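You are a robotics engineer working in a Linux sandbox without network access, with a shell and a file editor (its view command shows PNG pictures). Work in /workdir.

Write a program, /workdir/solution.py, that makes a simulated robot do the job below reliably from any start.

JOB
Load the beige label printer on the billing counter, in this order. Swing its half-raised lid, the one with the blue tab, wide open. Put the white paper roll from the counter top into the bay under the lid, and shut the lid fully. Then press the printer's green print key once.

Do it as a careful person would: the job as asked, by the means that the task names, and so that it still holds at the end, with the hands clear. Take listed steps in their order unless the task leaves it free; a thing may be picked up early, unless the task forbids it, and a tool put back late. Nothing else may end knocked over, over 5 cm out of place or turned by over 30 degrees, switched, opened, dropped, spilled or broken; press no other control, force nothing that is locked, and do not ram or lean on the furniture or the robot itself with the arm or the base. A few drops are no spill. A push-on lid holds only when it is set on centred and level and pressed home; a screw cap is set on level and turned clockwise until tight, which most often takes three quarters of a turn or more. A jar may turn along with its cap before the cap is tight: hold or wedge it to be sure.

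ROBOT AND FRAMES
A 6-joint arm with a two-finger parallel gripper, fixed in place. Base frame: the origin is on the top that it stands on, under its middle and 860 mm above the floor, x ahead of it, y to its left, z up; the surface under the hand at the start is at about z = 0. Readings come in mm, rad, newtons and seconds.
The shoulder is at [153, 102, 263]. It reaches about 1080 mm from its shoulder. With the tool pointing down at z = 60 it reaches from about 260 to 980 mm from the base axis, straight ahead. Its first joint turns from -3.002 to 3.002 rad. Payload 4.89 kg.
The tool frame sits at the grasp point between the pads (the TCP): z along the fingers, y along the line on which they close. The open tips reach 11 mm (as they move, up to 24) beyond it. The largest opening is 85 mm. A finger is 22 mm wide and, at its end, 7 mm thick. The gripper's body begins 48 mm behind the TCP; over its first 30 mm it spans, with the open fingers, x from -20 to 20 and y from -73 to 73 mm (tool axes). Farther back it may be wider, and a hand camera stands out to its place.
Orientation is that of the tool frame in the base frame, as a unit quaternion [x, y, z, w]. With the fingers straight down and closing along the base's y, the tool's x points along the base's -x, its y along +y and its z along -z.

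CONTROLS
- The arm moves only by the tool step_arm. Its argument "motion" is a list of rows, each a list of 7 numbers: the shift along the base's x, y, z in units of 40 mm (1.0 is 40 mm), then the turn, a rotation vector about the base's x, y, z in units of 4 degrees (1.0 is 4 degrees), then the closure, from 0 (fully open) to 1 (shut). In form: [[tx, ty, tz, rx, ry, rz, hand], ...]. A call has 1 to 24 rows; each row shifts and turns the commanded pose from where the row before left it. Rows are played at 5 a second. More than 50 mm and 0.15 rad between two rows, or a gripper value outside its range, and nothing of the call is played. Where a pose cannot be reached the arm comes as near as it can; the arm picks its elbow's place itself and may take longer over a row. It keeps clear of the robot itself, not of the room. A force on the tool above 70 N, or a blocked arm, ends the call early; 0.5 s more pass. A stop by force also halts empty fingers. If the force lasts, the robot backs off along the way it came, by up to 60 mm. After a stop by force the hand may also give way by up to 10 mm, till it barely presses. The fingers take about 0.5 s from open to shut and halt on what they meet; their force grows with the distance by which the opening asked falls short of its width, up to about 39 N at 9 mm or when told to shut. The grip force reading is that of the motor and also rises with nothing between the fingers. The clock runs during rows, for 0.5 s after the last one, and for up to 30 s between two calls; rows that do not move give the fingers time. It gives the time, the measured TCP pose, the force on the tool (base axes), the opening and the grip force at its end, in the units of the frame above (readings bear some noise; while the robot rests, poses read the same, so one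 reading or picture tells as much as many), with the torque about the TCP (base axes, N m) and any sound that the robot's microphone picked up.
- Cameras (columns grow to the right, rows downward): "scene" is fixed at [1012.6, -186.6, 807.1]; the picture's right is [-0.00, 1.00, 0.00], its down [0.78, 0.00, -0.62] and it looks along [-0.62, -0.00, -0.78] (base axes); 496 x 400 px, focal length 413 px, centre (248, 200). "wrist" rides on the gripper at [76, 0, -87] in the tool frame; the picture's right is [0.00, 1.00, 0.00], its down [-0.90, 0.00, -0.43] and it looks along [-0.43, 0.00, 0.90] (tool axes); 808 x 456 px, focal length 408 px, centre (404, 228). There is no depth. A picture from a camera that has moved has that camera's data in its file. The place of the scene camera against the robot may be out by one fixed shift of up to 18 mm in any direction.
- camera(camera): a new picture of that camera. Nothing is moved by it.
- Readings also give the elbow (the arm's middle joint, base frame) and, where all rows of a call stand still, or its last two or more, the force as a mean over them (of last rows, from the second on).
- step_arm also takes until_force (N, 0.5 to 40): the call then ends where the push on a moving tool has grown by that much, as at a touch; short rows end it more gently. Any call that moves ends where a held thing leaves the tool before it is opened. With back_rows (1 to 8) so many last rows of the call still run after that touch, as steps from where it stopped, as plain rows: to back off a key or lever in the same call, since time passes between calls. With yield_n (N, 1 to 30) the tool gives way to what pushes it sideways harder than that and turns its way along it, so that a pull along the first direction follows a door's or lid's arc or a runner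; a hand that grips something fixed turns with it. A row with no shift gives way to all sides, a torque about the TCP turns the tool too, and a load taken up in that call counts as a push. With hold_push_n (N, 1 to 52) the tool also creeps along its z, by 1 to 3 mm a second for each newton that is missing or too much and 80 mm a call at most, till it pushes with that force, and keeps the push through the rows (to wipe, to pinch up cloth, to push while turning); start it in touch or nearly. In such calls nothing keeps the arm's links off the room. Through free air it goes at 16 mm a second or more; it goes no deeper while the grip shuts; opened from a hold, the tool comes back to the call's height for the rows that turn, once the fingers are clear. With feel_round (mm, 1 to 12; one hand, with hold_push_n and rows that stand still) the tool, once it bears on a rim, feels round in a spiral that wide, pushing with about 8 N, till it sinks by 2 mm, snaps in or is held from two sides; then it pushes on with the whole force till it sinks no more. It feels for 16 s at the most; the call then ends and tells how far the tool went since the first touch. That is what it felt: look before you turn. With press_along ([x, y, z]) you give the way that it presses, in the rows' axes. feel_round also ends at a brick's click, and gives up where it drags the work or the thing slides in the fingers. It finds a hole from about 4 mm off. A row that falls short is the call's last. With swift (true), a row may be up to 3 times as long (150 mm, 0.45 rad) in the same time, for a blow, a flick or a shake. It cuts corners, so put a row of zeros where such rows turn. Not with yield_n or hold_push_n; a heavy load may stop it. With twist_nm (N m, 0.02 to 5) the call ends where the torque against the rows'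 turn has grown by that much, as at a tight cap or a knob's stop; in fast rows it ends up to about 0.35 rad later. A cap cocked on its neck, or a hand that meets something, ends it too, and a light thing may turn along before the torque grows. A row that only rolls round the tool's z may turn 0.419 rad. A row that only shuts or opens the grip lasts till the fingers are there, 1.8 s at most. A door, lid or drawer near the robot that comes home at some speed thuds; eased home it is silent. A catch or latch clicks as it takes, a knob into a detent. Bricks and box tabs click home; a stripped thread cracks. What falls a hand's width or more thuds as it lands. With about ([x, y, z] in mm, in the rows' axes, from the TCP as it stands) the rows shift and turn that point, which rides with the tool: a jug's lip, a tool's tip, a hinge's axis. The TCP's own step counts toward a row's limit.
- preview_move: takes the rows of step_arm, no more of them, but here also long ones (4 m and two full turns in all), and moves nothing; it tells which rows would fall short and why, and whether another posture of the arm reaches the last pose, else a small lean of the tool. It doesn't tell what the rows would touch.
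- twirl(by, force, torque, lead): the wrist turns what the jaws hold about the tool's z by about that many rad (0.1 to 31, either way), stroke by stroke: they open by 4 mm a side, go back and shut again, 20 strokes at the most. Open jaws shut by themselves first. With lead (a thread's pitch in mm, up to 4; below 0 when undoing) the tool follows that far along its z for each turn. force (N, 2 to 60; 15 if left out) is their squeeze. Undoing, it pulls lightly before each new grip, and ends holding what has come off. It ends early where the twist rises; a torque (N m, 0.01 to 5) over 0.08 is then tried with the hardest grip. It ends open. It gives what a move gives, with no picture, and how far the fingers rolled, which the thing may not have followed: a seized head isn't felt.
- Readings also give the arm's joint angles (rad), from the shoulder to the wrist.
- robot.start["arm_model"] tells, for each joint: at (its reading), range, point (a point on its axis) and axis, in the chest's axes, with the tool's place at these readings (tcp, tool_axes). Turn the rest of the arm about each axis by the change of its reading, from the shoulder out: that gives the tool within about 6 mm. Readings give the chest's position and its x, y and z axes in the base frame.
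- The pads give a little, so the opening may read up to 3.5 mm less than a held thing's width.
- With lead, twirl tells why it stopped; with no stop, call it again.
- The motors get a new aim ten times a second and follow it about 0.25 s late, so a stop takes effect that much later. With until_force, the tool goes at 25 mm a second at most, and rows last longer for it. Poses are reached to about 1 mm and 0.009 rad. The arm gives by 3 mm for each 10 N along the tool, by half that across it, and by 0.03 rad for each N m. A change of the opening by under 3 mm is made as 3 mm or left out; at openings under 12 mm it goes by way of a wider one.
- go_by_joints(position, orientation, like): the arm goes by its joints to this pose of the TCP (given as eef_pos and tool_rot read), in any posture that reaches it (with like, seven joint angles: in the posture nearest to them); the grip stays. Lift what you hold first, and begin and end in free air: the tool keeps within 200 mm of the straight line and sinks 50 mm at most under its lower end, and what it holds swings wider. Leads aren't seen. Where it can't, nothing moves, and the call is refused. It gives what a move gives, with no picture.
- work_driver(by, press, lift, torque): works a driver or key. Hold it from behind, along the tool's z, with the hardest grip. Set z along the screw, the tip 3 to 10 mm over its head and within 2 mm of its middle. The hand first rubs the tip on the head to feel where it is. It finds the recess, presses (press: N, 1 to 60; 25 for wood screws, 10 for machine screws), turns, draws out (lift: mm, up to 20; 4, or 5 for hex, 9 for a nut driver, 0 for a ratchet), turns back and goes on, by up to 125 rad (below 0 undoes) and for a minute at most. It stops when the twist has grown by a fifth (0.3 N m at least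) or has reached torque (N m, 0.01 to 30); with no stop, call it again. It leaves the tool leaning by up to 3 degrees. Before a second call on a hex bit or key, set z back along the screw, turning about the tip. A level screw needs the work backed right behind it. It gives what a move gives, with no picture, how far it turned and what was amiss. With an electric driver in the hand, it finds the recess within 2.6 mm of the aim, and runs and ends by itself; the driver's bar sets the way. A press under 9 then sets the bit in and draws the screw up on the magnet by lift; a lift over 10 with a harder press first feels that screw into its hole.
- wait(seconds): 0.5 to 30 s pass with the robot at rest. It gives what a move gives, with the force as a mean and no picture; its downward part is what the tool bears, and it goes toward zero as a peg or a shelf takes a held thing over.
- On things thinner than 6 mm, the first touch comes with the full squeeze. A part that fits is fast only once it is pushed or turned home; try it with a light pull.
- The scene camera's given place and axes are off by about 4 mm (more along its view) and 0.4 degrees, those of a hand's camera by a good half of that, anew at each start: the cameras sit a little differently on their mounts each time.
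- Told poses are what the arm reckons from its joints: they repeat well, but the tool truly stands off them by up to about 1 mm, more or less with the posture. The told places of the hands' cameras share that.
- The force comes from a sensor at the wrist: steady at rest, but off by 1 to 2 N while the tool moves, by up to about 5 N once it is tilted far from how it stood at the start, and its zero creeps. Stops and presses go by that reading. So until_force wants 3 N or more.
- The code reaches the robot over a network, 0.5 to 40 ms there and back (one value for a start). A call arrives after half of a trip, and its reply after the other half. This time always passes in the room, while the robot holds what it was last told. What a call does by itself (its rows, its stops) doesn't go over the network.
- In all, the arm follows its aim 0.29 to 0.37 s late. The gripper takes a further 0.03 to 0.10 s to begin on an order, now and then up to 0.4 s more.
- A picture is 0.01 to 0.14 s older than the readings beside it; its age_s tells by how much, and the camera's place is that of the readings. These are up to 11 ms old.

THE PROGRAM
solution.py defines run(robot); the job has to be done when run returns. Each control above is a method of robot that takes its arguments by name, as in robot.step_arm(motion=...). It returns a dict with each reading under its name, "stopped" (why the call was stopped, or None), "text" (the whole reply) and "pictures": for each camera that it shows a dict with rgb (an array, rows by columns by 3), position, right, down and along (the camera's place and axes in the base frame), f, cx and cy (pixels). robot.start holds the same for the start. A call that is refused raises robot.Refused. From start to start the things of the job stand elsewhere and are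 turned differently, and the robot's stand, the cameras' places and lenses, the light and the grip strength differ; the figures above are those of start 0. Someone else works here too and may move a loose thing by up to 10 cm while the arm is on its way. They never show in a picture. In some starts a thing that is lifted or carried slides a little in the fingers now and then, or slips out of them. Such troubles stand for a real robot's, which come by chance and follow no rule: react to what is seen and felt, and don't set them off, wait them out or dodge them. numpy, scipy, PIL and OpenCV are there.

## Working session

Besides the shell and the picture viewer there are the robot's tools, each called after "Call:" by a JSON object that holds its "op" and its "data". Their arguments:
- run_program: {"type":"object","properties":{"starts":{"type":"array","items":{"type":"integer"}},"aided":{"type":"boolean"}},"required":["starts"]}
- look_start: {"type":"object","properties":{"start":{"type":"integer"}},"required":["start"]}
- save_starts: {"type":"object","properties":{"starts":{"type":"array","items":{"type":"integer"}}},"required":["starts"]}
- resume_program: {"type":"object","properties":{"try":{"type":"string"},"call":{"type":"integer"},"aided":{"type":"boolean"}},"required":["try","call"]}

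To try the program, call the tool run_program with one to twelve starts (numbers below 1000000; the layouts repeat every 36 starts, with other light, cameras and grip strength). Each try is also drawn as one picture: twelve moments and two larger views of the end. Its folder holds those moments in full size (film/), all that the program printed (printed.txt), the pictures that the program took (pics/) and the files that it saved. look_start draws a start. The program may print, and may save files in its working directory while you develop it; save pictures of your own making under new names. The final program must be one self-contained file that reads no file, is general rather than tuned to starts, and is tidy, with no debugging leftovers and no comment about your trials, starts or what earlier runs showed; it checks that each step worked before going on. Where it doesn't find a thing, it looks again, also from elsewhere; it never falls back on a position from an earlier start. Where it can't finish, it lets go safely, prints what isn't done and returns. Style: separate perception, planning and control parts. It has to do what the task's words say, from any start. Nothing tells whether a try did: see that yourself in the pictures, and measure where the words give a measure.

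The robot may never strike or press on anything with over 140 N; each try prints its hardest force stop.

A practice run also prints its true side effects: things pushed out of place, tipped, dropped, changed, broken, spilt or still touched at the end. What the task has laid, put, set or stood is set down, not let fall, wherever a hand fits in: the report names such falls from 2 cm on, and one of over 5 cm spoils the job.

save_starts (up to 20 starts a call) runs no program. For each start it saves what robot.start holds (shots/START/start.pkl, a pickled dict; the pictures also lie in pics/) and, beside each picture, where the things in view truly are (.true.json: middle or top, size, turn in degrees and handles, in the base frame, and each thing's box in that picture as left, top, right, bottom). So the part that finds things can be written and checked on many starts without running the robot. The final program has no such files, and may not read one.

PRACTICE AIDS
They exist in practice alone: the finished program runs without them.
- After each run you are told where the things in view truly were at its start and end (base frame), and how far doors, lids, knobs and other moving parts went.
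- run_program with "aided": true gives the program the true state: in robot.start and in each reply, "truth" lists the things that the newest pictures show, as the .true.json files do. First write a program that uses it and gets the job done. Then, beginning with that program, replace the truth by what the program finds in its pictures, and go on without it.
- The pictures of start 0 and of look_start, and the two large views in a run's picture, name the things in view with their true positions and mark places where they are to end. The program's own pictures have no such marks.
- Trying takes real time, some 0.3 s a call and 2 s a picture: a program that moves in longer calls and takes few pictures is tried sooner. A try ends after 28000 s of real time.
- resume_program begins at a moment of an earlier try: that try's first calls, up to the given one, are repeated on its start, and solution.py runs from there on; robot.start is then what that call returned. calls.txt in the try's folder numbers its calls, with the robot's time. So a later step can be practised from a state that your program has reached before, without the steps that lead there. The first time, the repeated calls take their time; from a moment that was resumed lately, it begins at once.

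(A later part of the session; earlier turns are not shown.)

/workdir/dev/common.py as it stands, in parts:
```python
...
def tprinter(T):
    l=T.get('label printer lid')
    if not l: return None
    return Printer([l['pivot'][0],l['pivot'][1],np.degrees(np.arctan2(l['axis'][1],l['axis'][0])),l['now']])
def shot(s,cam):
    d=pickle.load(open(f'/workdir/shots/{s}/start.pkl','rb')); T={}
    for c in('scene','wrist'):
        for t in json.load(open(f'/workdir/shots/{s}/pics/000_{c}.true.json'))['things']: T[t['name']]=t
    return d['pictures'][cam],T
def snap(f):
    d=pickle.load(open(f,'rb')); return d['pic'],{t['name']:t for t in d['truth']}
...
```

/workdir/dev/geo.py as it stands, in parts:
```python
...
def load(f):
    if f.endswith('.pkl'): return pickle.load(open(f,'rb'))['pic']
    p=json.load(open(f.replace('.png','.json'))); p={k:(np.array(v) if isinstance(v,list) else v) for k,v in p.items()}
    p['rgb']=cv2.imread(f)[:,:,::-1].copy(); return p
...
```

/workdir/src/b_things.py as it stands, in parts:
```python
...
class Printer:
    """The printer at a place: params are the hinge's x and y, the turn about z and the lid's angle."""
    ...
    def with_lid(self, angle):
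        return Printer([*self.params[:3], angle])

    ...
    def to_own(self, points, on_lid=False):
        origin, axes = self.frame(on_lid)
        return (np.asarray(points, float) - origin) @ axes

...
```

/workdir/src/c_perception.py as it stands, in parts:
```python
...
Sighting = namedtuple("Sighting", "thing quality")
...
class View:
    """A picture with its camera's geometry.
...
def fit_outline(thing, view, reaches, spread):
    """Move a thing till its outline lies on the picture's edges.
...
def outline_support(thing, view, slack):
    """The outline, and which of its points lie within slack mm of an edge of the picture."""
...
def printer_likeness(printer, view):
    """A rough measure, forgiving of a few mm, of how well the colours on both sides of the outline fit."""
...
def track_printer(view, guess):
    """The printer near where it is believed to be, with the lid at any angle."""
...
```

```bash
cd /workdir && cat src/c_perception.py
```

```text
# ======================================================================================================
# Perception
# ======================================================================================================

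Sighting = namedtuple("Sighting", "thing quality")

EDGE_CONTRAST = np.array([0.07, 0.10, 0.10, 0.06])  # least step across an edge, for each colour feature
FULL_CONTRAST = np.array([0.30, 0.40, 0.50, 0.50])
PRINTER_SEEN = 0.55  # least quality at which a fit counts
ROLL_SEEN = 0.60
SEARCH_RADIUS = (180.0, 1000.0)  # about the base axis


class View:
    """A picture with its camera's geometry.

    The colour features are logarithms, so that their differences depend on neither the brightness nor
    the colour cast of the camera.
    """

    def __init__(self, picture):
        self.eye = np.array(picture["position"], float)
        self.axes = np.array([picture["right"], picture["down"], picture["along"]], float)
        self.focal = float(picture["f"])
        self.centre = np.array([picture["cx"], picture["cy"]], float) - 0.5
        rgb = cv2.GaussianBlur(np.asarray(picture["rgb"], np.float32), (0, 0), 0.7)
        red, green, blue = np.moveaxis(np.log(rgb + 10.0), 2, 0)
        self.features = np.stack([(green + blue) / 2 - red, green - (2 * red + blue) / 3, blue - red, blue])
        self.size = np.array(rgb.shape[1::-1])

    def project(self, points):
        own = (points - self.eye) @ self.axes.T
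        return self.centre + self.focal * own[..., :2] / np.maximum(own[..., 2:], 1.0)

    def sees(self, points):
        pixels = self.project(points)
        return np.all((pixels > 3) & (pixels < self.size - 4), axis=-1) & ((points - self.eye) @ self.axes[2] > 20)

    def rays(self, pixels):
        return unit((pixels - self.centre) / self.focal @ self.axes[:2] + self.axes[2])

    def on_level(self, pixels, height):
        """Where the pixels' rays meet the level plane at this height."""
        rays = self.rays(pixels)
        return self.eye + rays * ((height - self.eye[2]) / np.minimum(rays[..., 2:], -1e-3))

    def pixels_per_mm(self, points):
        return self.focal / np.maximum((points - self.eye) @ self.axes[2], 20.0)

    def sample(self, colours, pixels):
        """The colour features at these pixels, interpolated."""
        pixels = np.clip(pixels, 0, self.size - 1.001)
        whole = pixels.astype(int)
        (x, y), (dx, dy), f = np.moveaxis(whole, -1, 0), np.moveaxis(pixels - whole, -1, 0), self.features
        return ((f[colours, y, x] * (1 - dx) + f[colours, y, x + 1] * dx) * (1 - dy)
                + (f[colours, y + 1, x] * (1 - dx) + f[colours, y + 1, x + 1] * dx) * dy)

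    def find_edges(self, outline, reach):
        """How far along each normal the feature falls most, in pixels, and whether that is a clear edge."""
        steps = np.arange(-np.ceil(reach) - 1.5, np.ceil(reach) + 1.6, 0.5)
        lines = outline.pixels[:, None] + steps[:, None] * outline.normals[:, None]
        along = outline.normals[:, None, ::-1] * (1, -1)
        profile = np.mean([self.sample(outline.colours[:, None], lines + k * along) for k in (-1.5, 0, 1.5)], axis=0)
        fall, steps = profile[:, :-6] - profile[:, 6:], steps[3:-3]
        best = np.argmax(fall * (1 - 0.3 * (steps / steps[-1]) ** 2), axis=1)
        clear = (fall[np.arange(len(best)), best] > EDGE_CONTRAST[outline.colours]) & (np.abs(steps[best]) < steps[-1])
        return steps[best], clear

    def spots(self, colour, count):
        """The pixels of the small spots that stand out most in a colour feature."""
        feature = self.features[colour]
        width = int(self.size[0] / 22)
        contrast = cv2.GaussianBlur(feature, (0, 0), width / 16) - cv2.blur(feature, (2 * width, 2 * width))
        peaks = (contrast == cv2.dilate(contrast, np.ones((width, width)))) & (contrast > 0.15)
        found = []
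        for y, x in sorted(np.argwhere(peaks), key=lambda peak: -contrast[tuple(peak)])[:count]:
            labels = cv2.connectedComponents((contrast > 0.6 * contrast[y, x]).astype(np.uint8))[1]
            found.append(np.argwhere(labels == labels[y, x]).mean(0)[::-1])
        return found


def fit_outline(thing, view, reaches, spread):
    """Move a thing till its outline lies on the picture's edges.

    reaches are how far, in mm, edges are sought in each round; spread is how unsure each param is.
    """
    prior, stiffness = thing.params, 1.0 / np.square(spread)
    for reach in reaches:
        outline = thing.outline(view)
        if len(outline.pixels) < 12:
            break
        reach = max(2.5, reach * np.median(view.pixels_per_mm(thing.place(outline.handles))))
        offsets, clear = view.find_edges(outline, reach)
        nudged = [view.project(thing.with_params(thing.params + nudge).place(outline.handles)) for nudge in np.eye(4)]
        slopes = np.sum((np.array(nudged) - outline.pixels) * outline.normals, axis=2).T
        step = np.zeros(4)
        for width in (reach, reach / 2, reach / 4):
            weights = clear / (1 + ((offsets - slopes @ step) / max(width, 1.0)) ** 2) ** 2 / 4
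            step = np.linalg.solve(slopes.T @ (weights[:, None] * slopes) + np.diag(stiffness),
                                   slopes.T @ (weights * offsets) + stiffness * (prior - thing.params))
        thing = thing.with_params(thing.params + step)
    return thing


def outline_support(thing, view, slack):
    """The outline, and which of its points lie within slack mm of an edge of the picture."""
    outline = thing.outline(view)
    if len(outline.pixels) < 12:
        return outline, np.zeros(len(outline.pixels), bool)
    slack = max(1.0, slack * np.median(view.pixels_per_mm(thing.place(outline.handles))))
    offsets, clear = view.find_edges(outline, slack + 3.0)
    return outline, clear & (np.abs(offsets) <= slack)


def mean_by_colour(values, colours, weights):
    """A weighted mean in which each colour counts with its weight however many points it has."""
    seen = [colour for colour in weights if np.count_nonzero(colours == colour) > 3]
    if PALE not in seen or len(seen) < 2:
        return 0.0
    return sum(weights[c] * values[colours == c].mean() for c in seen) / sum(weights[c] for c in seen)


def printer_likeness(printer, view):
    """A rough measure, forgiving of a few mm, of how well the colours on both sides of the outline fit."""
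    outline = printer.outline(view)
    depth = np.where(outline.colours == PALE, 8.0, 3.0) * view.pixels_per_mm(printer.place(outline.handles))
    across = depth[:, None] * outline.normals
    fall = view.sample(outline.colours, outline.pixels - across) - view.sample(outline.colours, outline.pixels + across)
    return mean_by_colour(np.clip(fall / FULL_CONTRAST[outline.colours], -1, 1), outline.colours,
                          {PALE: 2.0, GREEN: 1.0, BLUE: 1.0})


def track_printer(view, guess):
    """The printer near where it is believed to be, with the lid at any angle."""
    printer = max((guess.with_lid(angle) for angle in np.arange(0.0, LID_WIDE_OPEN + 1, 2.5)),
                  key=lambda candidate: printer_likeness(candidate, view))
    printer = fit_outline(printer, view, (14, 10, 7, 4, 3, 3), (30.0, 30.0, 10.0, 10.0))
    outline, supported = outline_support(printer, view, 2.0)
    return Sighting(printer, mean_by_colour(supported, outline.colours, {PALE: 2.0, GREEN: 1.0, BLUE: 1.0}))


def find_printer(view, lid):
    """The printer anywhere in the picture: it is tried at all turns about each green or blue spot."""
    model = Printer([0.0, 0.0, 0.0, lid])
    guesses = []
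    for colour, anchor in ((GREEN, KEY_MIDDLE), (BLUE, model.to_base(TAB_MIDDLE, on_lid=True))):
        for pixel in view.spots(colour, 5):
            point = view.on_level(pixel, anchor[2])
            if SEARCH_RADIUS[0] < np.linalg.norm(point[:2]) < SEARCH_RADIUS[1]:
                turns = [Printer([*(point - about_z(yaw) @ anchor)[:2], yaw, lid]) for yaw in range(-180, 180, 6)]
                guesses.append(max(((printer_likeness(p, view), p) for p in turns), key=lambda pair: pair[0]))
    guesses.sort(key=lambda pair: -pair[0])
    sightings = [track_printer(view, guess) for _, guess in guesses[:3]]
    return max(sightings, key=lambda sighting: sighting.quality, default=Sighting(None, 0.0))


def white_spots(view, near, radius, count):
    """The middles of roll-sized white spots, as pixels, within a radius of a place."""
    step = int(view.size[0] / 130)
    pixels = np.moveaxis(np.mgrid[:view.size[1]:step, :view.size[0]:step][::-1], 0, -1).astype(float)
    points = view.on_level(pixels, ROLL_LENGTH / 2)
    size = (ROLL_RADIUS * view.pixels_per_mm(points))[..., None, None]
    inner = pixels[..., None, :] + size * np.vstack([0.4 * circle(6), 0.8 * circle(10)])
    outer = pixels[..., None, :] + size * 1.6 * circle(14)
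    inner_white, outer_white = view.sample(WHITE, inner), view.sample(WHITE, outer)
    contrast = (np.quantile(inner_white, 0.2, axis=-1) + inner_white.mean(-1)
                - np.quantile(outer_white, 0.7, axis=-1) - outer_white.mean(-1)) / 2
    from_base = np.linalg.norm(points[..., :2], axis=-1)
    contrast[(np.linalg.norm((points - near)[..., :2], axis=-1) > radius) | (from_base < SEARCH_RADIUS[0])
             | (from_base > SEARCH_RADIUS[1]) | (np.median(view.sample(PALE, inner), axis=-1) < -0.35)] = -np.inf
    found = []
    while len(found) < count and contrast.max() > 0.0:
        best = np.unravel_index(np.argmax(contrast), contrast.shape)
        found.append(pixels[best])
        contrast[np.linalg.norm(pixels - pixels[best], axis=-1) < 1.3 * size[best].item()] = -np.inf
    return found


def roll_quality(roll, view):
    """How well the picture bears out the roll's silhouette, its plain paper and, if upright, its core."""
    outline, supported = outline_support(roll, view, 1.2)
    quality = supported.sum() / max(len(supported), 0.7 * Roll.OUTLINE_POINTS)
    if roll.upright:
        top = roll.middle + ROLL_LENGTH / 2 * UP
        rings = [top + radius * np.column_stack([circle(16), np.zeros(16)]) for radius in (2.5, 13.0, 22.0)]
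        core, *paper = (view.sample(WHITE, view.project(ring)) for ring in rings)
        core_shows = np.clip((np.quantile(paper, 0.15) - core.mean()) / 0.25, 0, 1)
        return 0.75 * quality + 0.45 * core_shows - 0.15
    strips = roll.place(np.array([[(across, np.sqrt(ROLL_RADIUS ** 2 - across ** 2), along)
                                   for along in np.linspace(-22, 22, 30)] for across in np.linspace(-16, 16, 9)]))
    roughness = np.abs(np.diff(view.sample(WHITE, view.project(strips)), axis=1)).mean()
    return quality - np.clip(20 * (roughness - 0.015), 0, 0.5)


def fit_roll(view, pixel, printer):
    """The upright or lying roll that best explains a white spot."""
    sightings = []
    for support in (0.0, BODY_HEIGHT / 2, BODY_HEIGHT):
        middle = view.on_level(pixel, support + ROLL_LENGTH / 2)
        for upright, heading in [(True, 0.0)] + [(False, heading) for heading in range(0, 180, 30)]:
            roll = fit_outline(Roll([*middle, heading], upright, printer), view, (14, 9, 5, 3), (30.0, 30.0, 4.0, 30.0))
            height = roll.middle[2] - ROLL_LENGTH / 2
            if -10.0 < height < BODY_HEIGHT + 15.0:
                sightings.append(Sighting(roll, roll_quality(roll, view) - 0.001 * support))
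        if any(sighting.quality > 0.85 for sighting in sightings):
            break
    return max(sightings, key=lambda sighting: sighting.quality, default=Sighting(None, 0.0))


def find_rolls(view, printer, near=np.zeros(3), radius=np.inf):
    """All that looks like the roll within a radius of a place, the best first."""
    sightings = [fit_roll(view, pixel, printer) for pixel in white_spots(view, near, radius, 5)]
    return sorted((s for s in sightings if s.quality >= ROLL_SEEN), key=lambda sighting: -sighting.quality)
```

```bash
cd /workdir && cat dev/common.py dev/t1.py dev/lib.py dev/ehead.py dev/e4.py; ls runs
```

```text
import sys,glob,pickle,json,time,numpy as np,cv2
exec(''.join(open(f'/workdir/src/{n}.py').read() for n in('a_head','b_things','c_perception')))
def tprinter(T):
    l=T.get('label printer lid')
    if not l: return None
    return Printer([l['pivot'][0],l['pivot'][1],np.degrees(np.arctan2(l['axis'][1],l['axis'][0])),l['now']])
def shot(s,cam):
    d=pickle.load(open(f'/workdir/shots/{s}/start.pkl','rb')); T={}
    for c in('scene','wrist'):
        for t in json.load(open(f'/workdir/shots/{s}/pics/000_{c}.true.json'))['things']: T[t['name']]=t
    return d['pictures'][cam],T
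def snap(f):
    d=pickle.load(open(f,'rb')); return d['pic'],{t['name']:t for t in d['truth']}
def overlay(pic,things,sc=2):
    v=View(pic); im=cv2.resize(pic['rgb'][:,:,::-1],None,fx=sc,fy=sc,interpolation=cv2.INTER_CUBIC)
    for t in things:
        o,s=outline_support(t,v,2.0 if isinstance(t,Printer) else 1.2)
        for p,k in zip(o.pixels,s): cv2.circle(im,tuple(((p+.5)*sc).astype(int).tolist()),1,(0,255,0) if k else (0,0,255),-1)
    return im
exec(open('/workdir/dev/common.py').read())
for s in range(26):
    pic,T=shot(s,'scene'); v=View(pic); t=time.time(); p=find_printer(v,30.); t1=time.time(); P=tprinter(T)
    R=find_rolls(v,p.thing or P); t2=time.time()
    e=p.thing.params-P.params; e[2]=wrap(e[2])
    print(s,e.round(1),round(p.quality,2),[(r.thing.upright,(r.thing.middle-T['thermal paper roll']['centre']).round().tolist(),round(float(r.quality),2)) for r in R],round(t1-t,1),round(t2-t1,1))
import numpy as np, cv2, pickle, time
from scipy.spatial.transform import Rotation as Rot
Z=np.array([0,0,1.])
def unit(v): v=np.asarray(v,float); return v/np.linalg.norm(v)
class Arm:
    def __init__(s,robot):
        s.r=robot; s.last=robot.start; s.grip=0.0 if robot.start['finger_gap']>80 else 1.0; s.n=0
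    @property
    def pos(s): return np.array(s.last['eef_pos'],float)
    @property
    def R(s): return Rot.from_quat(s.last['tool_rot']).as_matrix()
    def rows(s,wps,step=40,ang=0.12,grip=None):
        p,R=s.pos,s.R; rows=[]; g=s.grip if grip is None else grip
        for q,Q in wps:
            q=p if q is None else np.asarray(q,float); Q=R if Q is None else Q
            rv=Rot.from_matrix(Q@R.T).as_rotvec(); d=q-p
            n=int(max(1,np.ceil(np.linalg.norm(d)/step),np.ceil(np.linalg.norm(rv)/ang)))
            rows+= [list(d/n/40)+list(np.degrees(rv)/n/4)+[g]]*n
            p,R=q,Q
        return rows
    def play(s,rows,**k):
        for i in range(0,len(rows),24):
            s.last=s.r.step_arm(motion=[[float(x) for x in r] for r in rows[i:i+24]],**k)
            s.grip=rows[i][6]
            if s.last['stopped']: print('STOP',s.last['stopped']); break
        return s.last
    def go(s,p=None,R=None,step=40,ang=0.12,grip=None,**k):
        return s.play(s.rows([(p,R)],step,ang,grip),**k)
    def setgrip(s,g):
        return s.play([[0,0,0,0,0,0,g]])
    def show(s,tag):
        l=s.last; print(tag,l['time'],l['eef_pos'],l['tool_rot'],'F',l['wrist_force'],'T',l['wrist_torque'],'gap',l['finger_gap'],l['grip_force'],l['stopped'],l.get('sound'))
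    def snap(s,name,cam='wrist'):
        o=s.r.camera(camera=cam); p=o['pictures'][cam]
        pickle.dump(dict(pic=p,truth=o.get('truth'),pos=s.pos,R=s.R,gap=s.last['finger_gap']),open(name+'.pkl','wb'))
        return o
def truth(o):
    t=o['truth']
    if isinstance(t,dict):
        t=t.get('things',t)
    if isinstance(t,dict):
        t=[x for v in t.values() for x in (v['things'] if isinstance(v,dict) else v)]
    return {x['name']:x for x in t}
class Frame:
    def __init__(s,T):
        l=T['label printer lid']; s.o=np.array(l['pivot'],float)*[1,1,0]; s.u=unit(l['axis']); s.v=np.cross(Z,s.u); s.M=np.c_[s.u,s.v,Z]
    def p(s,u,v,z): return s.o+s.M@[u,v,z]
    def R(s,yaw=0,pitch=0):
        # yaw 0: tool x = +v ; pitch>0: fingers point toward -v
        B=np.c_[[0,1,0],[1,0,0],[0,0,-1]].astype(float)
        return s.M@Rot.from_euler('z',yaw,degrees=True).as_matrix()@Rot.from_euler('x',-pitch,degrees=True).as_matrix()@B
def lidpt(F,a,s,n,u=0):
    a=np.radians(a); return F.p(u,s*np.cos(a)-n*np.sin(a),92+s*np.sin(a)+n*np.cos(a))
def tip(p,R,L=24): return p-R[:,2]*L, R
def st(a,tag):
    a.show(tag); T=truth(a.last); print('     ',{k[-9:]:(v.get('now'),v.get('centre')) for k,v in T.items() if k in('label printer lid','label printer','label printer print key','thermal paper roll')}, [l for l in a.last['text'].split('\n') if l.split(':')[0] not in ('time','eef_pos','tool_rot','wrist_force','wrist_torque','finger_gap','grip_force','joint angles','elbow','chest position','chest axes',"joints allow a turn about the tool's z of")])
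def frame(o,F=None):
    T=truth(o)
    return Frame(T) if 'label printer lid' in T else F
def run(robot):
    a=Arm(robot); T=truth(robot.start); F=Frame(T); roll=np.array(T['thermal paper roll']['centre'])
    a.go(F.p(0,150,340),F.R(0,0)); F=frame(a.snap('look0')); st(a,'look0')
    a.go(F.p(0,200,260),F.R(0,20),grip=1)
    pitch=lambda g: 50-(g-30)*45/70
    a.go(*tip(lidpt(F,30,160,-27),F.R(0,50))); F=frame(a.snap('pre')); st(a,'pre')
    a.go(*tip(lidpt(F,30,112,-27),F.R(0,50)),until_force=5)
    a.play(a.rows([tip(lidpt(F,g,112,-15),F.R(0,pitch(g))) for g in (30,40,50,60,70,80,90,96)],step=10),until_force=6); st(a,'o96')
    a.go(*tip(lidpt(F,100,112,-15),F.R(0,5)),step=1.5,until_force=3); st(a,'o100')
    a.go(a.pos+F.v*25+Z*10)
    a.go(F.p(0,150,340),F.R(0,0),grip=0); F=frame(a.snap('open')); st(a,'open')
    for k in range(6):
        o=a.snap(f'scene{k}','scene'); roll=np.array(truth(o).get('thermal paper roll',{'centre':roll})['centre'])
        a.go(roll*[1,1,0]+Z*200,F.R(0,0),grip=0); o=a.snap(f'roll{k}'); r=truth(o)['thermal paper roll']; roll=np.array(r['centre']); print(r)
        a.go(roll*[1,1,0]+Z*95); o=a.snap(f'near{k}'); r=truth(o)['thermal paper roll']; roll=np.array(r['centre']); print(r)
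        if r['tilt']>20: print('LYING'); return
        a.go(roll*[1,1,0]+Z*95)
        a.go(roll*[1,1,0]+Z*48,until_force=5)
        a.setgrip(1); st(a,'grip')
        a.go(a.pos+Z*117,step=20); st(a,'lift')
        if a.last['stopped']: a.last=robot.wait(seconds=1); a.setgrip(0); continue
        a.go(F.p(0,66,165),F.R(45,0),step=30); st(a,'over')
        if a.last['stopped']: a.last=robot.wait(seconds=1); a.go(a.pos+Z*100); a.setgrip(0); continue
        a.snap('over')
        a.go(F.p(0,66,50),until_force=4); st(a,'set'); a.snap('set')
        break
    a.setgrip(0.26); st(a,'rel')
    a.go(F.p(0,66,170),step=20)
    a.go(F.p(0,150,340),F.R(0,0),grip=0); F=frame(a.snap('loaded')); st(a,'loaded')
    R=F.R(0,0)
    a.go(*tip(F.p(0,-52,250),R,19),grip=0.3); a.snap('behind')
    a.go(*tip(F.p(0,-52,198),R,19),until_force=5)
    a.play(a.rows([tip(lidpt(F,g,108,4)-F.v*11,R,19) for g in (100,90,80,70,60,50,40,30,20,10,4)],step=12),until_force=8); st(a,'c4')
    a.go(*tip(lidpt(F,-4,108,4)-F.v*11,R,19),step=1,until_force=6); st(a,'c0')
    a.go(a.pos+Z*60)
    a.go(F.p(0,150,340),F.R(0,0),grip=0); F=frame(a.snap('shut')); st(a,'shut')
    R=F.R(90,0)
    a.go(*tip(F.p(30,180,130),R),grip=1); a.snap('prekey')
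    a.go(*tip(F.p(30,180,92),R));
    a.go(*tip(F.p(30,180,78),R),step=2,until_force=4); st(a,'touch')
    a.play([[0,0,1.5/40,0,0,0,1]])
    for i in range(22):
        a.play([list(-F.v*0.7/40)+[0,0,0,1]])
        if 'click' in a.last['text']: break
    st(a,f'k{i}'); print(a.last.get('heard'))
    a.play([list(-F.v*0.7/40)+[0,0,0,1]]); st(a,'more')
    a.go(a.pos+F.v*8); st(a,'back'); a.go(a.pos+Z*60)
    a.go(F.p(0,220,320),F.R(0,0),grip=0); a.snap('end'); st(a,'end')
003_start0
004_start0
005_start0
006_start1
006_start10
006_start15
006_start2
006_start21
006_start24
006_start4
006_start7
007_start15
007_start21
008_start10
008_start12
008_start2
008_start5
008_start7
```

View /workdir/start0/pics/000_scene.png

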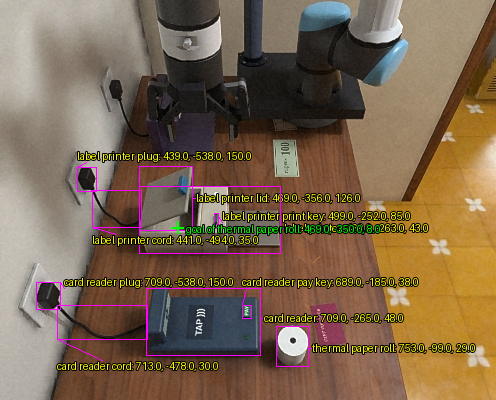

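```bash
cd /workdir && ls runs/006_start1 runs/008_start2 && cat dev/grid.py dev/pk.py && cat > dev/t2.py <<'EOF'
exec(open('/workdir/dev/common.py').read())
import os
rng=np.random.default_rng(0)
for d in sorted(glob.glob('/workdir/runs/006_start*')):
    for n in ('look0','pre','open','loaded','behind','shut','prekey','end'):
        f=f'{d}/{n}.pkl'
        if not os.path.exists(f): continue
        pic,T=snap(f); P=tprinter(T)
        if P is None: print(d[-10:],n,'no truth'); continue
        g=Printer(P.params+[*rng.uniform(-14,14,2),rng.uniform(-1.5,1.5),0])
        t=time.time(); s=track_printer(View(pic),g); e=s.thing.params-P.params
        print(d[-10:],n,round(P.lid),e.round(1),round(s.quality,2),round(time.time()-t,2))
EOF
python dev/t2.py
```

```text
runs/006_start1:
behind.pkl
calls.txt
end.pkl
film
film.png
loaded.pkl
look0.pkl
near0.pkl
near1.pkl
open.pkl
over.pkl
pics
pre.pkl
prekey.pkl
printed.txt
roll0.pkl
roll1.pkl
scene0.pkl
scene1.pkl
set.pkl
shut.pkl
solution.py

runs/008_start2:
calls.txt
film
film.png
lend.pkl
lhigh.pkl
lie0.pkl
lie1.pkl
lie2.pkl
lie3.pkl
log.txt
look0.pkl
lscene.pkl
open.pkl
pics
printed.txt
solution.py
up0.pkl
upn0.pkl
import sys,cv2,numpy as np
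out=sys.argv[1]; cols=int(sys.argv[2]); sc=float(sys.argv[3])
ims=[cv2.imread(f) for f in sys.argv[4:]]
h=max(i.shape[0] for i in ims); w=max(i.shape[1] for i in ims)
r=[]
for f,i in zip(sys.argv[4:],ims):
    c=np.zeros((h,w,3),np.uint8); c[:i.shape[0],:i.shape[1]]=i
    c=cv2.resize(c,None,fx=sc,fy=sc,interpolation=cv2.INTER_AREA if sc<1 else cv2.INTER_CUBIC)
    cv2.putText(c,'/'.join(f.split('/')[-3:]),(4,14),0,0.45,(0,255,255),1); r.append(c)
while len(r)%cols: r.append(r[0]*0)
cv2.imwrite(out,np.vstack([np.hstack(r[i:i+cols]) for i in range(0,len(r),cols)]))
import sys,pickle,cv2
d=sys.argv[1]
for n in sys.argv[2:]:
    cv2.imwrite(f'/tmp/{n}.png',pickle.load(open(f'{d}/{n}.pkl','rb'))['pic']['rgb'][:,:,::-1])
006_start1 look0 30 [ 2.   2.7  0.  -0.1] 0.82 0.1
006_start1 pre 30 [ -9.4  24.6   4.4 -25.7] 0.18 0.08
006_start1 open 100 [ 1.4  2.3 -0.  -1.3] 0.8 0.09
006_start1 loaded 100 [  2.    2.4   0.1 -57.2] 0.51 0.09
006_start1 behind 100 [ 1.4 -0.4  0.1 -1.1] 1.0 0.07
006_start1 shut 0 [2.  2.2 0.1 0.9] 0.89 0.08
006_start1 prekey 0 [ 4.1  1.2  1.1 44.7] 0.79 0.08
006_start1 end 0 [ 2.   2.1  0.1 -0.5] 0.96 0.09
06_start10 look0 30 [ 2.  -1.7  0.2 -0.9] 0.92 0.09
06_start10 pre 30 [  8.7  -4.6   2.6 -29.2] 0.39 0.08
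06_start10 open 100 [ 1.4 -1.  -0.1 -2.7] 0.8 0.09
06_start10 loaded 100 [ 1.7 -1.4 -0.  -2.9] 0.9 0.08
06_start10 behind 100 [ 1.6 -3.8  0.  -2.1] 0.91 0.07
06_start10 shut 0 [ 1.9 -1.3  0.1 -0.9] 0.85 0.08
06_start10 prekey 0 [ 5.1  1.1  0.6 44.2] 0.7 0.08
06_start10 end 0 [ 2.4 -1.3  0.1 34.5] 0.66 0.09
06_start15 look0 30 [-0.8 -0.4 -0.5 14.7] 0.54 0.09
06_start15 pre 30 [ -4.4  -2.9  -0.6 -29. ] 0.48 0.08
06_start15 open 100 [-0.8 -1.2 -0.5 -3.3] 0.83 0.08
06_start15 loaded 100 [-1.000e+00 -2.000e+00 -1.000e-01 -1.005e+02] 0.66 0.09
06_start15 behind 100 [-3.2 -4.5  0.1 -3.9] 0.71 0.07
06_start15 shut 100 [-0.8 -1.1 -0.4 -3.6] 0.76 0.09
06_start15 prekey 100 [  -2.4    3.5   -1.7 -104.9] 0.66 0.08
06_start15 end 100 [ -0.4  -1.6  -0.1 -67.6] 0.6 0.09
006_start2 look0 30 [-0.7  0.2 -0.3  0.5] 0.92 0.08
006_start2 pre 30 [ -5.    1.4  -2.2 -28.3] 0.4 0.08
006_start2 open 100 [ -0.1   2.   -0.3 -96.6] 0.58 0.08
006_start2 loaded 100 [-0.9  0.7 -0.5  2.8] 0.79 0.09
006_start2 behind 100 [ 0.5  1.  -0.2  0.1] 1.0 0.07
006_start2 shut 0 [-0.2  1.6 -0.3 44.9] 0.63 0.09
006_start2 prekey 0 [ 6.   0.3  1.3 44.5] 0.79 0.08
006_start2 end 0 [-0.4  2.  -0.4 36.1] 0.63 0.09
06_start21 look0 30 [ 1.4  0.2  0.1 -0.5] 0.81 0.08
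06_start21 pre 30 [  1.8  -1.8   0.1 -28.5] 0.4 0.09
06_start21 open 100 [ -2.    5.8  -7.2 -55.2] 0.17 0.09
06_start21 loaded 100 [ 1.5 -0.4 -0.  -1.1] 0.8 0.08
06_start21 behind 100 [ -3.6  -7.7   9.8 -36.4] 0.15 0.06
06_start21 shut 0 [1.4 0.1 0.1 0.8] 0.89 0.08
06_start21 prekey 0 [ 4.   5.1  1.  44.5] 0.79 0.08
06_start21 end 0 [ 1.5  0.2  0.1 -0.1] 1.0 0.08
06_start24 look0 30 [-3.3  0.8 -0.1  0.1] 0.91 0.08
06_start24 pre 30 [ -2.6   0.6   0.1 -28.8] 0.39 0.09
06_start24 open 100 [-3.2  1.3 -0.1  1.5] 0.79 0.08
06_start24 loaded 100 [-3.7  1.2 -0.2  1.3] 0.81 0.08
06_start24 behind 100 [-2.8 -0.6 -0.1 -0.5] 1.0 0.06
06_start24 shut 0 [-3.6  1.4 -0.   1. ] 0.93 0.08
06_start24 prekey 0 [ 5.4 -2.7  1.3 45. ] 0.82 0.08
06_start24 end 0 [-3.5  1.4 -0.1  0.4] 0.92 0.09
006_start4 look0 30 [-0.9 -0.1 -0.1 -1.1] 0.9 0.08
006_start4 pre 30 [ 17.   -1.6   6.7 -29.4] 0.33 0.08
006_start4 open 100 [ -0.5  -0.6  -0.1 -58. ] 0.63 0.08
006_start4 loaded 100 [ -0.9  -1.   -0.1 -92.1] 0.63 0.08
006_start4 behind 100 [-0.4 -3.  -0.1 -2.6] 0.89 0.07
006_start4 shut 0 [-0.4 -0.5 -0.  43.4] 0.63 0.09
006_start4 prekey 0 [ 2.6 16.5  0.2 63.1] 0.31 0.07
006_start4 end 0 [-0.3 -0.2  0.  34.7] 0.66 0.08
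006_start7 look0 30 [ 0.1 -0.5 -0.  14.5] 0.55 0.08
006_start7 pre 30 [ 28.9  -2.1   3.9 -20.3] 0.19 0.08
006_start7 open 100 [ -0.5  -0.1  -0.1 -57.8] 0.63 0.09
006_start7 loaded 100 [ -0.2  -0.4  -0.1 -57.7] 0.63 0.09
006_start7 behind 100 [ 0.3 -3.3 -0.2 -2.1] 0.91 0.07
006_start7 shut 0 [-0.1 -0.  -0.1 -0.6] 0.92 0.08
006_start7 prekey 0 [-2.5 -0.5 -0.9 -1. ] 0.88 0.08
006_start7 end 0 [ 0.4 -0.3 -0.1 -1.2] 0.85 0.09
```

```bash
cd /workdir && cat > dev/t3.py <<'EOF'
exec(open('/workdir/dev/common.py').read())
names={}
for s in range(26):
    pic,T=shot(s,'scene'); P=tprinter(T); r=T['thermal paper roll']['centre']
    d=pickle.load(open(f'/workdir/shots/{s}/start.pkl','rb'))
    print(s,P.params.round(),'roll',r[:2],round(np.hypot(*r[:2])),P.to_own(r)[:2].round(),'tcp',P.to_own(d['eef_pos']).round())
    for k,t in T.items(): names.setdefault(k,t)
for k,t in names.items(): print(k,t.get('size'))
print(d.keys())
print(d['text'][:1500])
EOF
python dev/t3.py; tail -20 runs/006_start1/printed.txt | cut -c1-300
```

```text
0 [ 469. -414.    0.   30.] roll [753.0, -99.0] 759 [284. 315.] tcp [ 71. 160. 373.]
1 [ 420. -414.    0.   30.] roll [740.0, 49.0] 742 [320. 463.] tcp [-243.  -26.  408.]
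2 [ 420. -414.    0.   30.] roll [708.0, 87.0] 713 [288. 501.] tcp [ 97. 319. 386.]
3 [ 470. -414.    0.   30.] roll [354.0, 12.0] 354 [-116.  426.] tcp [-91.  -8. 424.]
4 [ 420. -364.    0.   30.] roll [405.0, 61.0] 410 [-15. 425.] tcp [ 58. -56. 430.]
5 [ 470. -314.    0.   30.] roll [403.0, 95.0] 414 [-67. 409.] tcp [-244.   -2.  417.]
6 [ 470. -414.    0.   30.] roll [751.0, -111.0] 759 [281. 303.] tcp [-171.   16.  366.]
7 [ 469. -364.    0.   30.] roll [596.0, -99.0] 604 [127. 265.] tcp [ 65. 256. 354.]
8 [ 420. -414.    0.   30.] roll [733.0, -45.0] 734 [313. 369.] tcp [-265.  -35.  402.]
9 [ 469. -414.    0.   30.] roll [533.0, 82.0] 539 [ 64. 496.] tcp [ -9.   1. 416.]
10 [ 420. -364.    0.   30.] roll [375.0, 2.0] 375 [-45. 366.] tcp [ 61. 322. 406.]
11 [ 469. -364.    0.   30.] roll [611.0, -107.0] 620 [142. 257.] tcp [154. 426. 423.]
12 [ 470. -364.    0.   30.] roll [546.0, 33.0] 547 [ 76. 397.] tcp [ -3. 225. 403.]
13 [ 469. -364.    0.   30.] roll [710.0, -51.0] 712 [241. 313.] tcp [ 63. 450. 365.]
14 [ 420. -414.    0.   30.] roll [510.0, 64.0] 514 [ 90. 478.] tcp [  9. 138. 419.]
15 [   4. -590.  -45.   30.] roll [195.0, -233.0] 304 [-117.  387.] tcp [ 40.  93. 425.]
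16 [ 470. -414.    0.   30.] roll [385.0, 17.0] 385 [-85. 431.] tcp [-186.   15.  430.]
17 [ 470. -364.    0.   30.] roll [530.0, 38.0] 531 [ 60. 402.] tcp [-18. 117. 370.]
18 [ 470. -414.    0.   30.] roll [594.0, 15.0] 594 [124. 429.] tcp [-119.   63.  358.]
19 [ 469. -364.    0.   30.] roll [579.0, -94.0] 587 [110. 270.] tcp [ 64.  94. 403.]
20 [ 469. -414.    0.   30.] roll [763.0, 79.0] 767 [294. 493.] tcp [ 32. 228. 394.]
21 [590.   4.  45.  30.] roll [233.0, 216.0] 318 [-103.  402.] tcp [-90.  27. 447.]
22 [ 470. -414.    0.   30.] roll [616.0, -49.0] 618 [146. 365.] tcp [-291.  -27.  390.]
23 [ 420. -414.    0.   30.] roll [391.0, 47.0] 394 [-29. 461.] tcp [-328.  -11.  380.]
24 [ 470. -414.    0.   30.] roll [346.0, 49.0] 349 [-124.  463.] tcp [-160.   97.  404.]
25 [ 469. -364.    0.   30.] roll [417.0, 41.0] 419 [-52. 405.] tcp [ 72. 159. 391.]
label printer lid None
thermal paper roll [56.0, 56.0, 57.0]
label printer roll bay [108.0, 108.0]
label printer print key None
label printer [130.0, 305.0, 85.0]
label printer plug [36.0, 40.0, 43.0]
card reader pay key None
card reader [110.0, 210.0, 95.0]
card reader plug [36.0, 40.0, 43.0]
label printer cord None
card reader cord None
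note checker plug [36.0, 40.0, 43.0]
note checker [200.0, 160.0, 130.0]
note checker cord None
voucher card [85.0, 54.0, 1.0]
dict_keys(['stopped', 'text', 'time', 'eef_pos', 'tool_rot', 'wrist_force', 'wrist_torque', 'finger_gap', 'grip_force', 'joint angles', 'elbow', 'chest position', 'chest axes', 'pictures', 'arm_model'])
time: 0.0
eef_pos: [541.1, -204.6, 391.3]
tool_rot: [0.0, 1.0, 0.0, 0.0]
wrist_force: [0.0, 0.0, 0.0]
wrist_torque: [0.0, 0.0, 0.0]
finger_gap: 85.3
grip_force: 0.0
joint angles: [-0.66, 0.042, 0.0, 1.667, 1.709, 1.571, -0.66]
elbow: [77.1, -6.0, 688.0]
chest position: [-1.1, 0.0, 263.3]
chest axes: [[1.0, 0.0004, 0.0], [-0.0004, 1.0, 0.0], [0.0, 0.0, 1.0]]
      {'inter lid': (100.0, [420.0, -426.0, 158.0]), 'aper roll': (None, [420.0, -348.0, 37.0]), 'l printer': (None, [420.0, -263.0, 43.0])} []
c4 75.2 [419.9, -317.3, 122.4] [0.708, 0.706, 0.0, 0.002] F [-0.2, -0.4, 0.1] T [0.05, -0.04, 0.02] gap 59.1 0.1 None None
      {'inter lid': (4.0, [420.0, -347.0, 97.0]), 'aper roll': (None, [420.0, -348.0, 37.0]), 'l printer': (None, [420.0, -263.0, 43.0])} []
STOP stopped in row 12: the force on the tool changed by as much as was asked; the commanded pose now lies on the row's line, as far along as the tool got
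c0 78.1 [420.3, -317.7, 115.1] [0.708, 0.707, -0.001, 0.001] F [0.2, -1.7, 1.7] T [0.25, 0.01, 0.0] gap 59.1 0.6 stopped in row 12: the force on the tool changed by as much as was asked; the commanded pose now lies on the row's line, as far along as the tool got None
      {'inter lid': (-0.0, [420.0, -346.0, 92.0]), 'aper roll': (None, [420.0, -348.0, 37.0]), 'l printer': (None, [420.0, -263.0, 43.0])} ["stopped in row 12: the force on the tool changed by as much as was asked; the commanded pose now lies on the row's line, as far along as the tool got"]
shut 80.7 [420.1, -263.9, 339.6] [0.708, 0.707, -0.002, 0.001] F [0.4, -1.3, -0.3] T [0.19, 0.06, 0.01] gap 85.1 0.0 None None
      {'inter lid': (-0.0, [420.0, -346.0, 92.0]), 'aper roll': (None, [420.0, -348.0, 37.0]), 'l printer': (None, [420.0, -263.0, 43.0])} []
STOP stopped in row 6: the force on the tool changed by as much as was asked; the commanded pose now lies on the row's line, as far along as the tool got
touch 86.7 [449.7, -234.4, 109.0] [0.0, 1.0, -0.001, -0.001] F [0.6, -0.5, 0.3] T [0.07, 0.09, 0.01] gap 0.0 25.3 stopped in row 6: the force on the tool changed by as much as was asked; the commanded pose now lies on the row's line, as far along as the tool got None
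      {'inter lid': (-0.0, [420.0, -346.0, 92.0]), 'aper roll': (None, [420.0, -348.0, 37.0]), 'print key': (-0.0, [450.0, -252.0, 85.0]), 'l printer': (None, [420.0, -263.0, 43.0])} ["stopped in row 6: the force on the tool changed by as much as was asked; the commanded pose now lies on the row's l
k13 98.6 [450.1, -243.8, 111.3] [0.0, 1.0, 0.0, -0.001] F [0.8, 1.4, 3.8] T [0.09, 0.06, 0.0] gap 0.0 29.2 None None
      {'inter lid': (-0.0, [420.0, -346.0, 92.0]), 'aper roll': (None, [420.0, -348.0, 37.0]), 'print key': (2.2, [450.0, -254.0, 85.0]), 'l printer': (None, [420.0, -262.0, 43.0])} ['heard: click']
click
more 99.4 [450.0, -244.2, 111.3] [0.0, 1.0, 0.0, -0.001] F [0.7, 1.5, 3.6] T [0.1, 0.04, -0.01] gap 0.0 29.2 None None
      {'inter lid': (-0.0, [420.0, -346.0, 92.0]), 'aper roll': (None, [420.0, -348.0, 37.0]), 'print key': (2.7, [450.0, -254.0, 85.0]), 'l printer': (None, [420.0, -262.0, 43.0])} []
back 100.2 [450.2, -236.9, 110.7] [0.0, 1.0, -0.001, -0.001] F [0.3, -0.8, -0.2] T [0.14, 0.02, 0.0] gap 0.0 28.7 None None
      {'inter lid': (-0.0, [420.0, -346.0, 92.0]), 'aper roll': (None, [420.0, -348.0, 37.0]), 'print key': (-0.0, [450.0, -251.0, 85.0]), 'l printer': (None, [420.0, -262.0, 43.0])} []
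end 104.6 [420.8, -195.1, 319.9] [0.706, 0.708, -0.002, 0.001] F [0.7, -1.0, -0.6] T [0.15, 0.09, -0.01] gap 85.1 0.1 None None
      {'inter lid': (-0.0, [420.0, -346.0, 92.0]), 'aper roll': (None, [420.0, -348.0, 37.0]), 'print key': (-0.0, [450.0, -251.0, 85.0]), 'l printer': (None, [420.0, -262.0, 43.0])} []
```

```bash
cd /workdir && python dev/grid.py /tmp/g.png 3 1.0 shots/1/pics/000_scene.png shots/15/pics/000_scene.png shots/21/pics/000_scene.png shots/5/pics/000_scene.png shots/9/pics/000_scene.png shots/19/pics/000_scene.png
```

```text
(no output)
```

View /tmp/g.png

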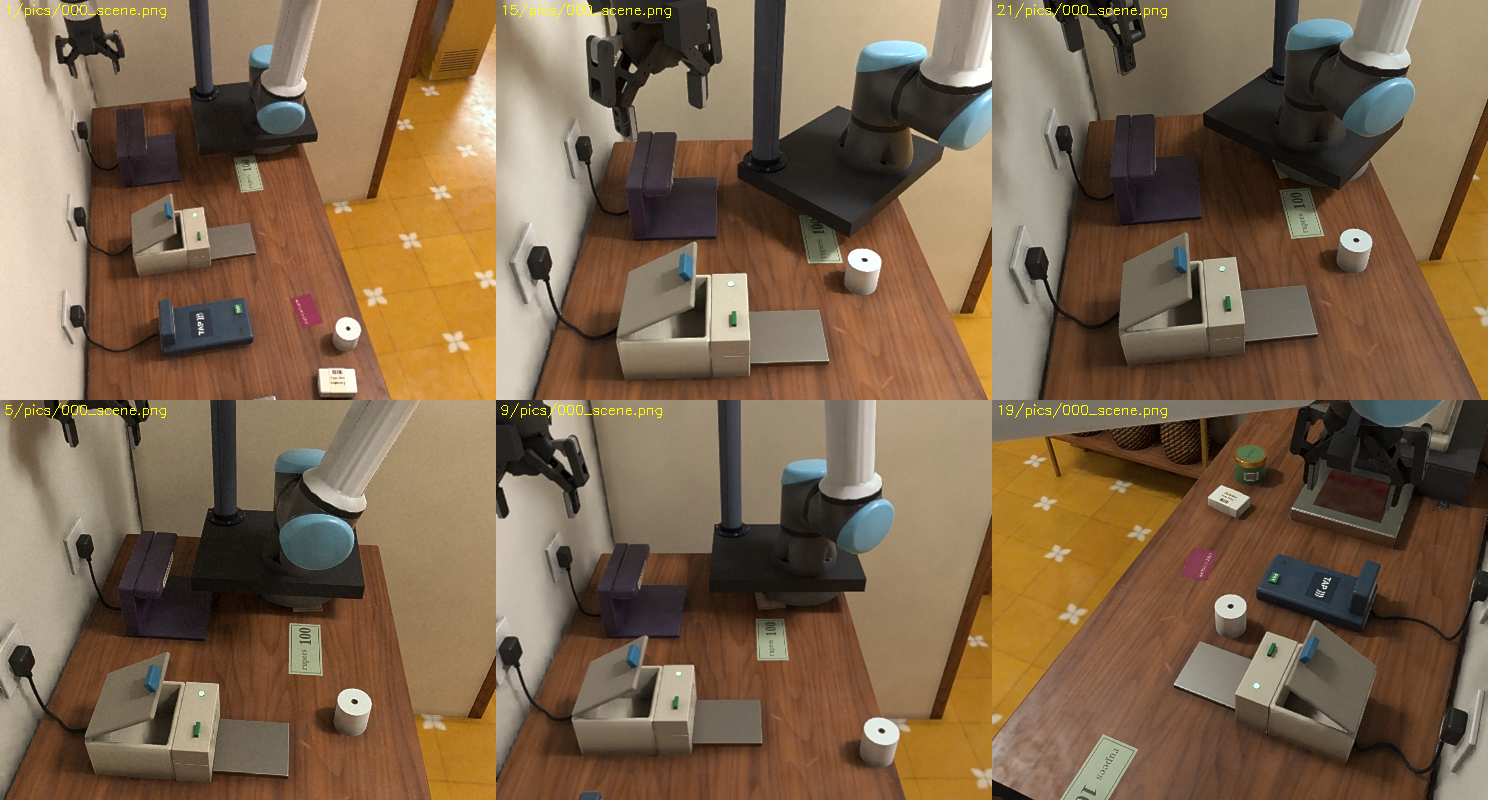

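```bash
cd /workdir && python - <<'EOF'
p='src/c_perception.py'; s=open(p).read()
a=s.index('def track_printer'); b=s.index('def find_printer')
s=s[:a]+'''def fit_printer(view, guess):
    printer = fit_outline(guess, view, (14, 10, 7, 4, 3, 3), (30.0, 30.0, 10.0, 10.0))
    outline, supported = outline_support(printer, view, 2.0)
    return Sighting(printer, mean_by_colour(supported, outline.colours))


def track_printer(view, guess):
    """The printer near where it is believed to be, with the lid at any angle."""
    first = fit_printer(view, guess)
    lids = sorted((first.thing.with_lid(angle) for angle in np.arange(0.0, LID_WIDE_OPEN + 1, 2.5)),
                  key=lambda candidate: -printer_likeness(candidate, view))
    return best_of([first] + [fit_printer(view, candidate) for candidate in lids[:3]])


'''+s[b:]
s=s.replace('''def mean_by_colour(values, colours, weights):
    """A weighted mean in which each colour counts with its weight however many points it has."""
    seen = [colour for colour in weights if np.count_nonzero(colours == colour) > 3]
    if PALE not in seen or len(seen) < 2:
        return 0.0
    return sum(weights[c] * values[colours == c].mean() for c in seen) / sum(weights[c] for c in seen)
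''','''def best_of(sightings):
    return max(sightings, key=lambda sighting: sighting.quality, default=Sighting(None, 0.0))


def mean_by_colour(values, colours):
    """A mean over the printer's outline in which each colour has its weight however many points it has."""
    seen = [colour for colour in COLOUR_WEIGHTS if np.count_nonzero(colours == colour) > 3]
    if PALE not in seen or len(seen) < 2:
        return 0.0
    return np.average([values[colours == c].mean() for c in seen], weights=[COLOUR_WEIGHTS[c] for c in seen])
''')
s=s.replace('''outline.colours,
                          {PALE: 2.0, GREEN: 1.0, BLUE: 1.0})''','outline.colours)')
s=s.replace('PRINTER_SEEN = 0.55','COLOUR_WEIGHTS = {PALE: 2.0, GREEN: 1.0, BLUE: 1.0}\nPRINTER_SEEN = 0.55')
s=s.replace('''    sightings = [track_printer(view, guess) for _, guess in guesses[:3]]
    return max(sightings, key=lambda sighting: sighting.quality, default=Sighting(None, 0.0))''','''    return best_of([track_printer(view, guess) for _, guess in guesses[:3]])''')
s=s.replace('''    return max(sightings, key=lambda sighting: sighting.quality, default=Sighting(None, 0.0))


def find_rolls''','''    return best_of(sightings)


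def find_rolls''')
open(p,'w').write(s)
EOF
cat > dev/t2.py <<'EOF'
exec(open('/workdir/dev/common.py').read())
import os
rng=np.random.default_rng(0)
for d in sorted(glob.glob('/workdir/runs/006_start*')):
    out=[]
    for n in ('look0','open','over','loaded','shut','end'):
        f=f'{d}/{n}.pkl'
        if not os.path.exists(f): continue
        pic,T=snap(f); P=tprinter(T)
        if P is None: continue
        for wrong in (0,1):
            g=Printer(P.params+[*rng.uniform(-14,14,2),rng.uniform(-1.5,1.5),0])
            if wrong: g=g.with_lid(rng.uniform(0,100))
            t=time.time(); s=track_printer(View(pic),g); e=s.thing.params-P.params
            out.append(f'{n[:3]} {e[0]:.0f},{e[1]:.0f},{e[3]:.0f} q{s.quality*100:.0f}')
    print(d[-7:],' | '.join(out))
EOF
python dev/t2.py
```

```text
_start1 loo 2,3,-0 q82 | loo 2,3,-0 q82 | ope 1,2,-1 q80 | ope 1,2,-1 q80 | ove 1,1,-21 q55 | ove 1,1,-17 q55 | loa 2,2,-1 q80 | loa 2,2,-2 q80 | shu 2,2,1 q89 | shu 2,2,1 q89 | end 2,2,-0 q96 | end 2,2,-0 q96
start10 loo 2,-2,-1 q93 | loo 2,-2,-1 q92 | ope 1,-1,-3 q80 | ope 1,-1,-3 q80 | ove 3,-1,-32 q55 | ove 3,-1,-30 q54 | loa 2,-1,-3 q89 | loa 2,-1,-3 q88 | shu 2,-1,-1 q85 | shu 2,-1,-1 q85 | end 2,-1,-1 q94 | end 2,-1,-1 q94
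start15 loo -1,-2,-1 q80 | loo -1,-2,-1 q80 | ope -1,-1,-3 q83 | ope -1,-1,-3 q83 | ove 1,-1,8 q60 | ove 1,-2,-6 q59 | loa -1,-1,-3 q85 | loa -1,-1,-3 q85 | shu -1,-1,-3 q76 | shu -1,-1,-3 q76 | end -0,-1,-6 q87 | end -0,-1,-8 q86
_start2 loo -1,0,1 q92 | loo -1,0,1 q92 | ope -0,2,3 q82 | ope -0,2,3 q82 | ove -1,2,-13 q55 | ove -1,2,-27 q54 | loa -1,1,3 q79 | loa -1,1,3 q79 | shu -0,1,1 q93 | shu -0,1,2 q93 | end -0,1,1 q100 | end -0,1,1 q100
start21 loo 1,0,-0 q81 | loo 1,0,-0 q81 | ope 1,-0,-1 q80 | ope 1,-0,-1 q80 | ove 2,0,1 q59 | ove 2,0,-16 q56 | loa 1,-0,-1 q81 | loa 2,-0,-2 q81 | shu 1,0,1 q89 | shu 1,-0,1 q89 | end 1,0,-0 q100 | end 1,0,-0 q100
start24 loo -3,1,0 q92 | loo -3,1,0 q92 | ope -3,1,1 q79 | ope -3,1,1 q79 | ove -2,-2,-16 q56 | ove -2,-1,-14 q56 | loa -4,1,1 q81 | loa -4,1,1 q81 | shu -4,1,1 q93 | shu -4,1,1 q93 | end -4,1,1 q93 | end -4,1,1 q93
_start4 loo -1,-0,-1 q90 | loo -1,-0,-1 q91 | ope -1,-0,-4 q83 | ope -1,-0,-4 q86 | ove 0,-3,-20 q50 | ove 1,-3,-35 q54 | loa -1,-1,-3 q86 | loa -1,-1,-3 q85 | shu -1,-0,-1 q92 | shu -1,-0,-1 q92 | end -0,-0,-1 q93 | end -0,-0,-1 q93
_start7 loo -0,-1,-1 q86 | loo -0,-1,-1 q86 | ope -1,0,-3 q86 | ope -1,0,-3 q86 | ove 1,-3,-17 q54 | ove 1,-3,-41 q60 | loa -0,-0,-2 q91 | loa -0,-0,-2 q91 | shu -0,-0,-1 q92 | shu -0,-0,-1 q92 | end 0,-0,-1 q85 | end 0,-0,-1 q86
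```

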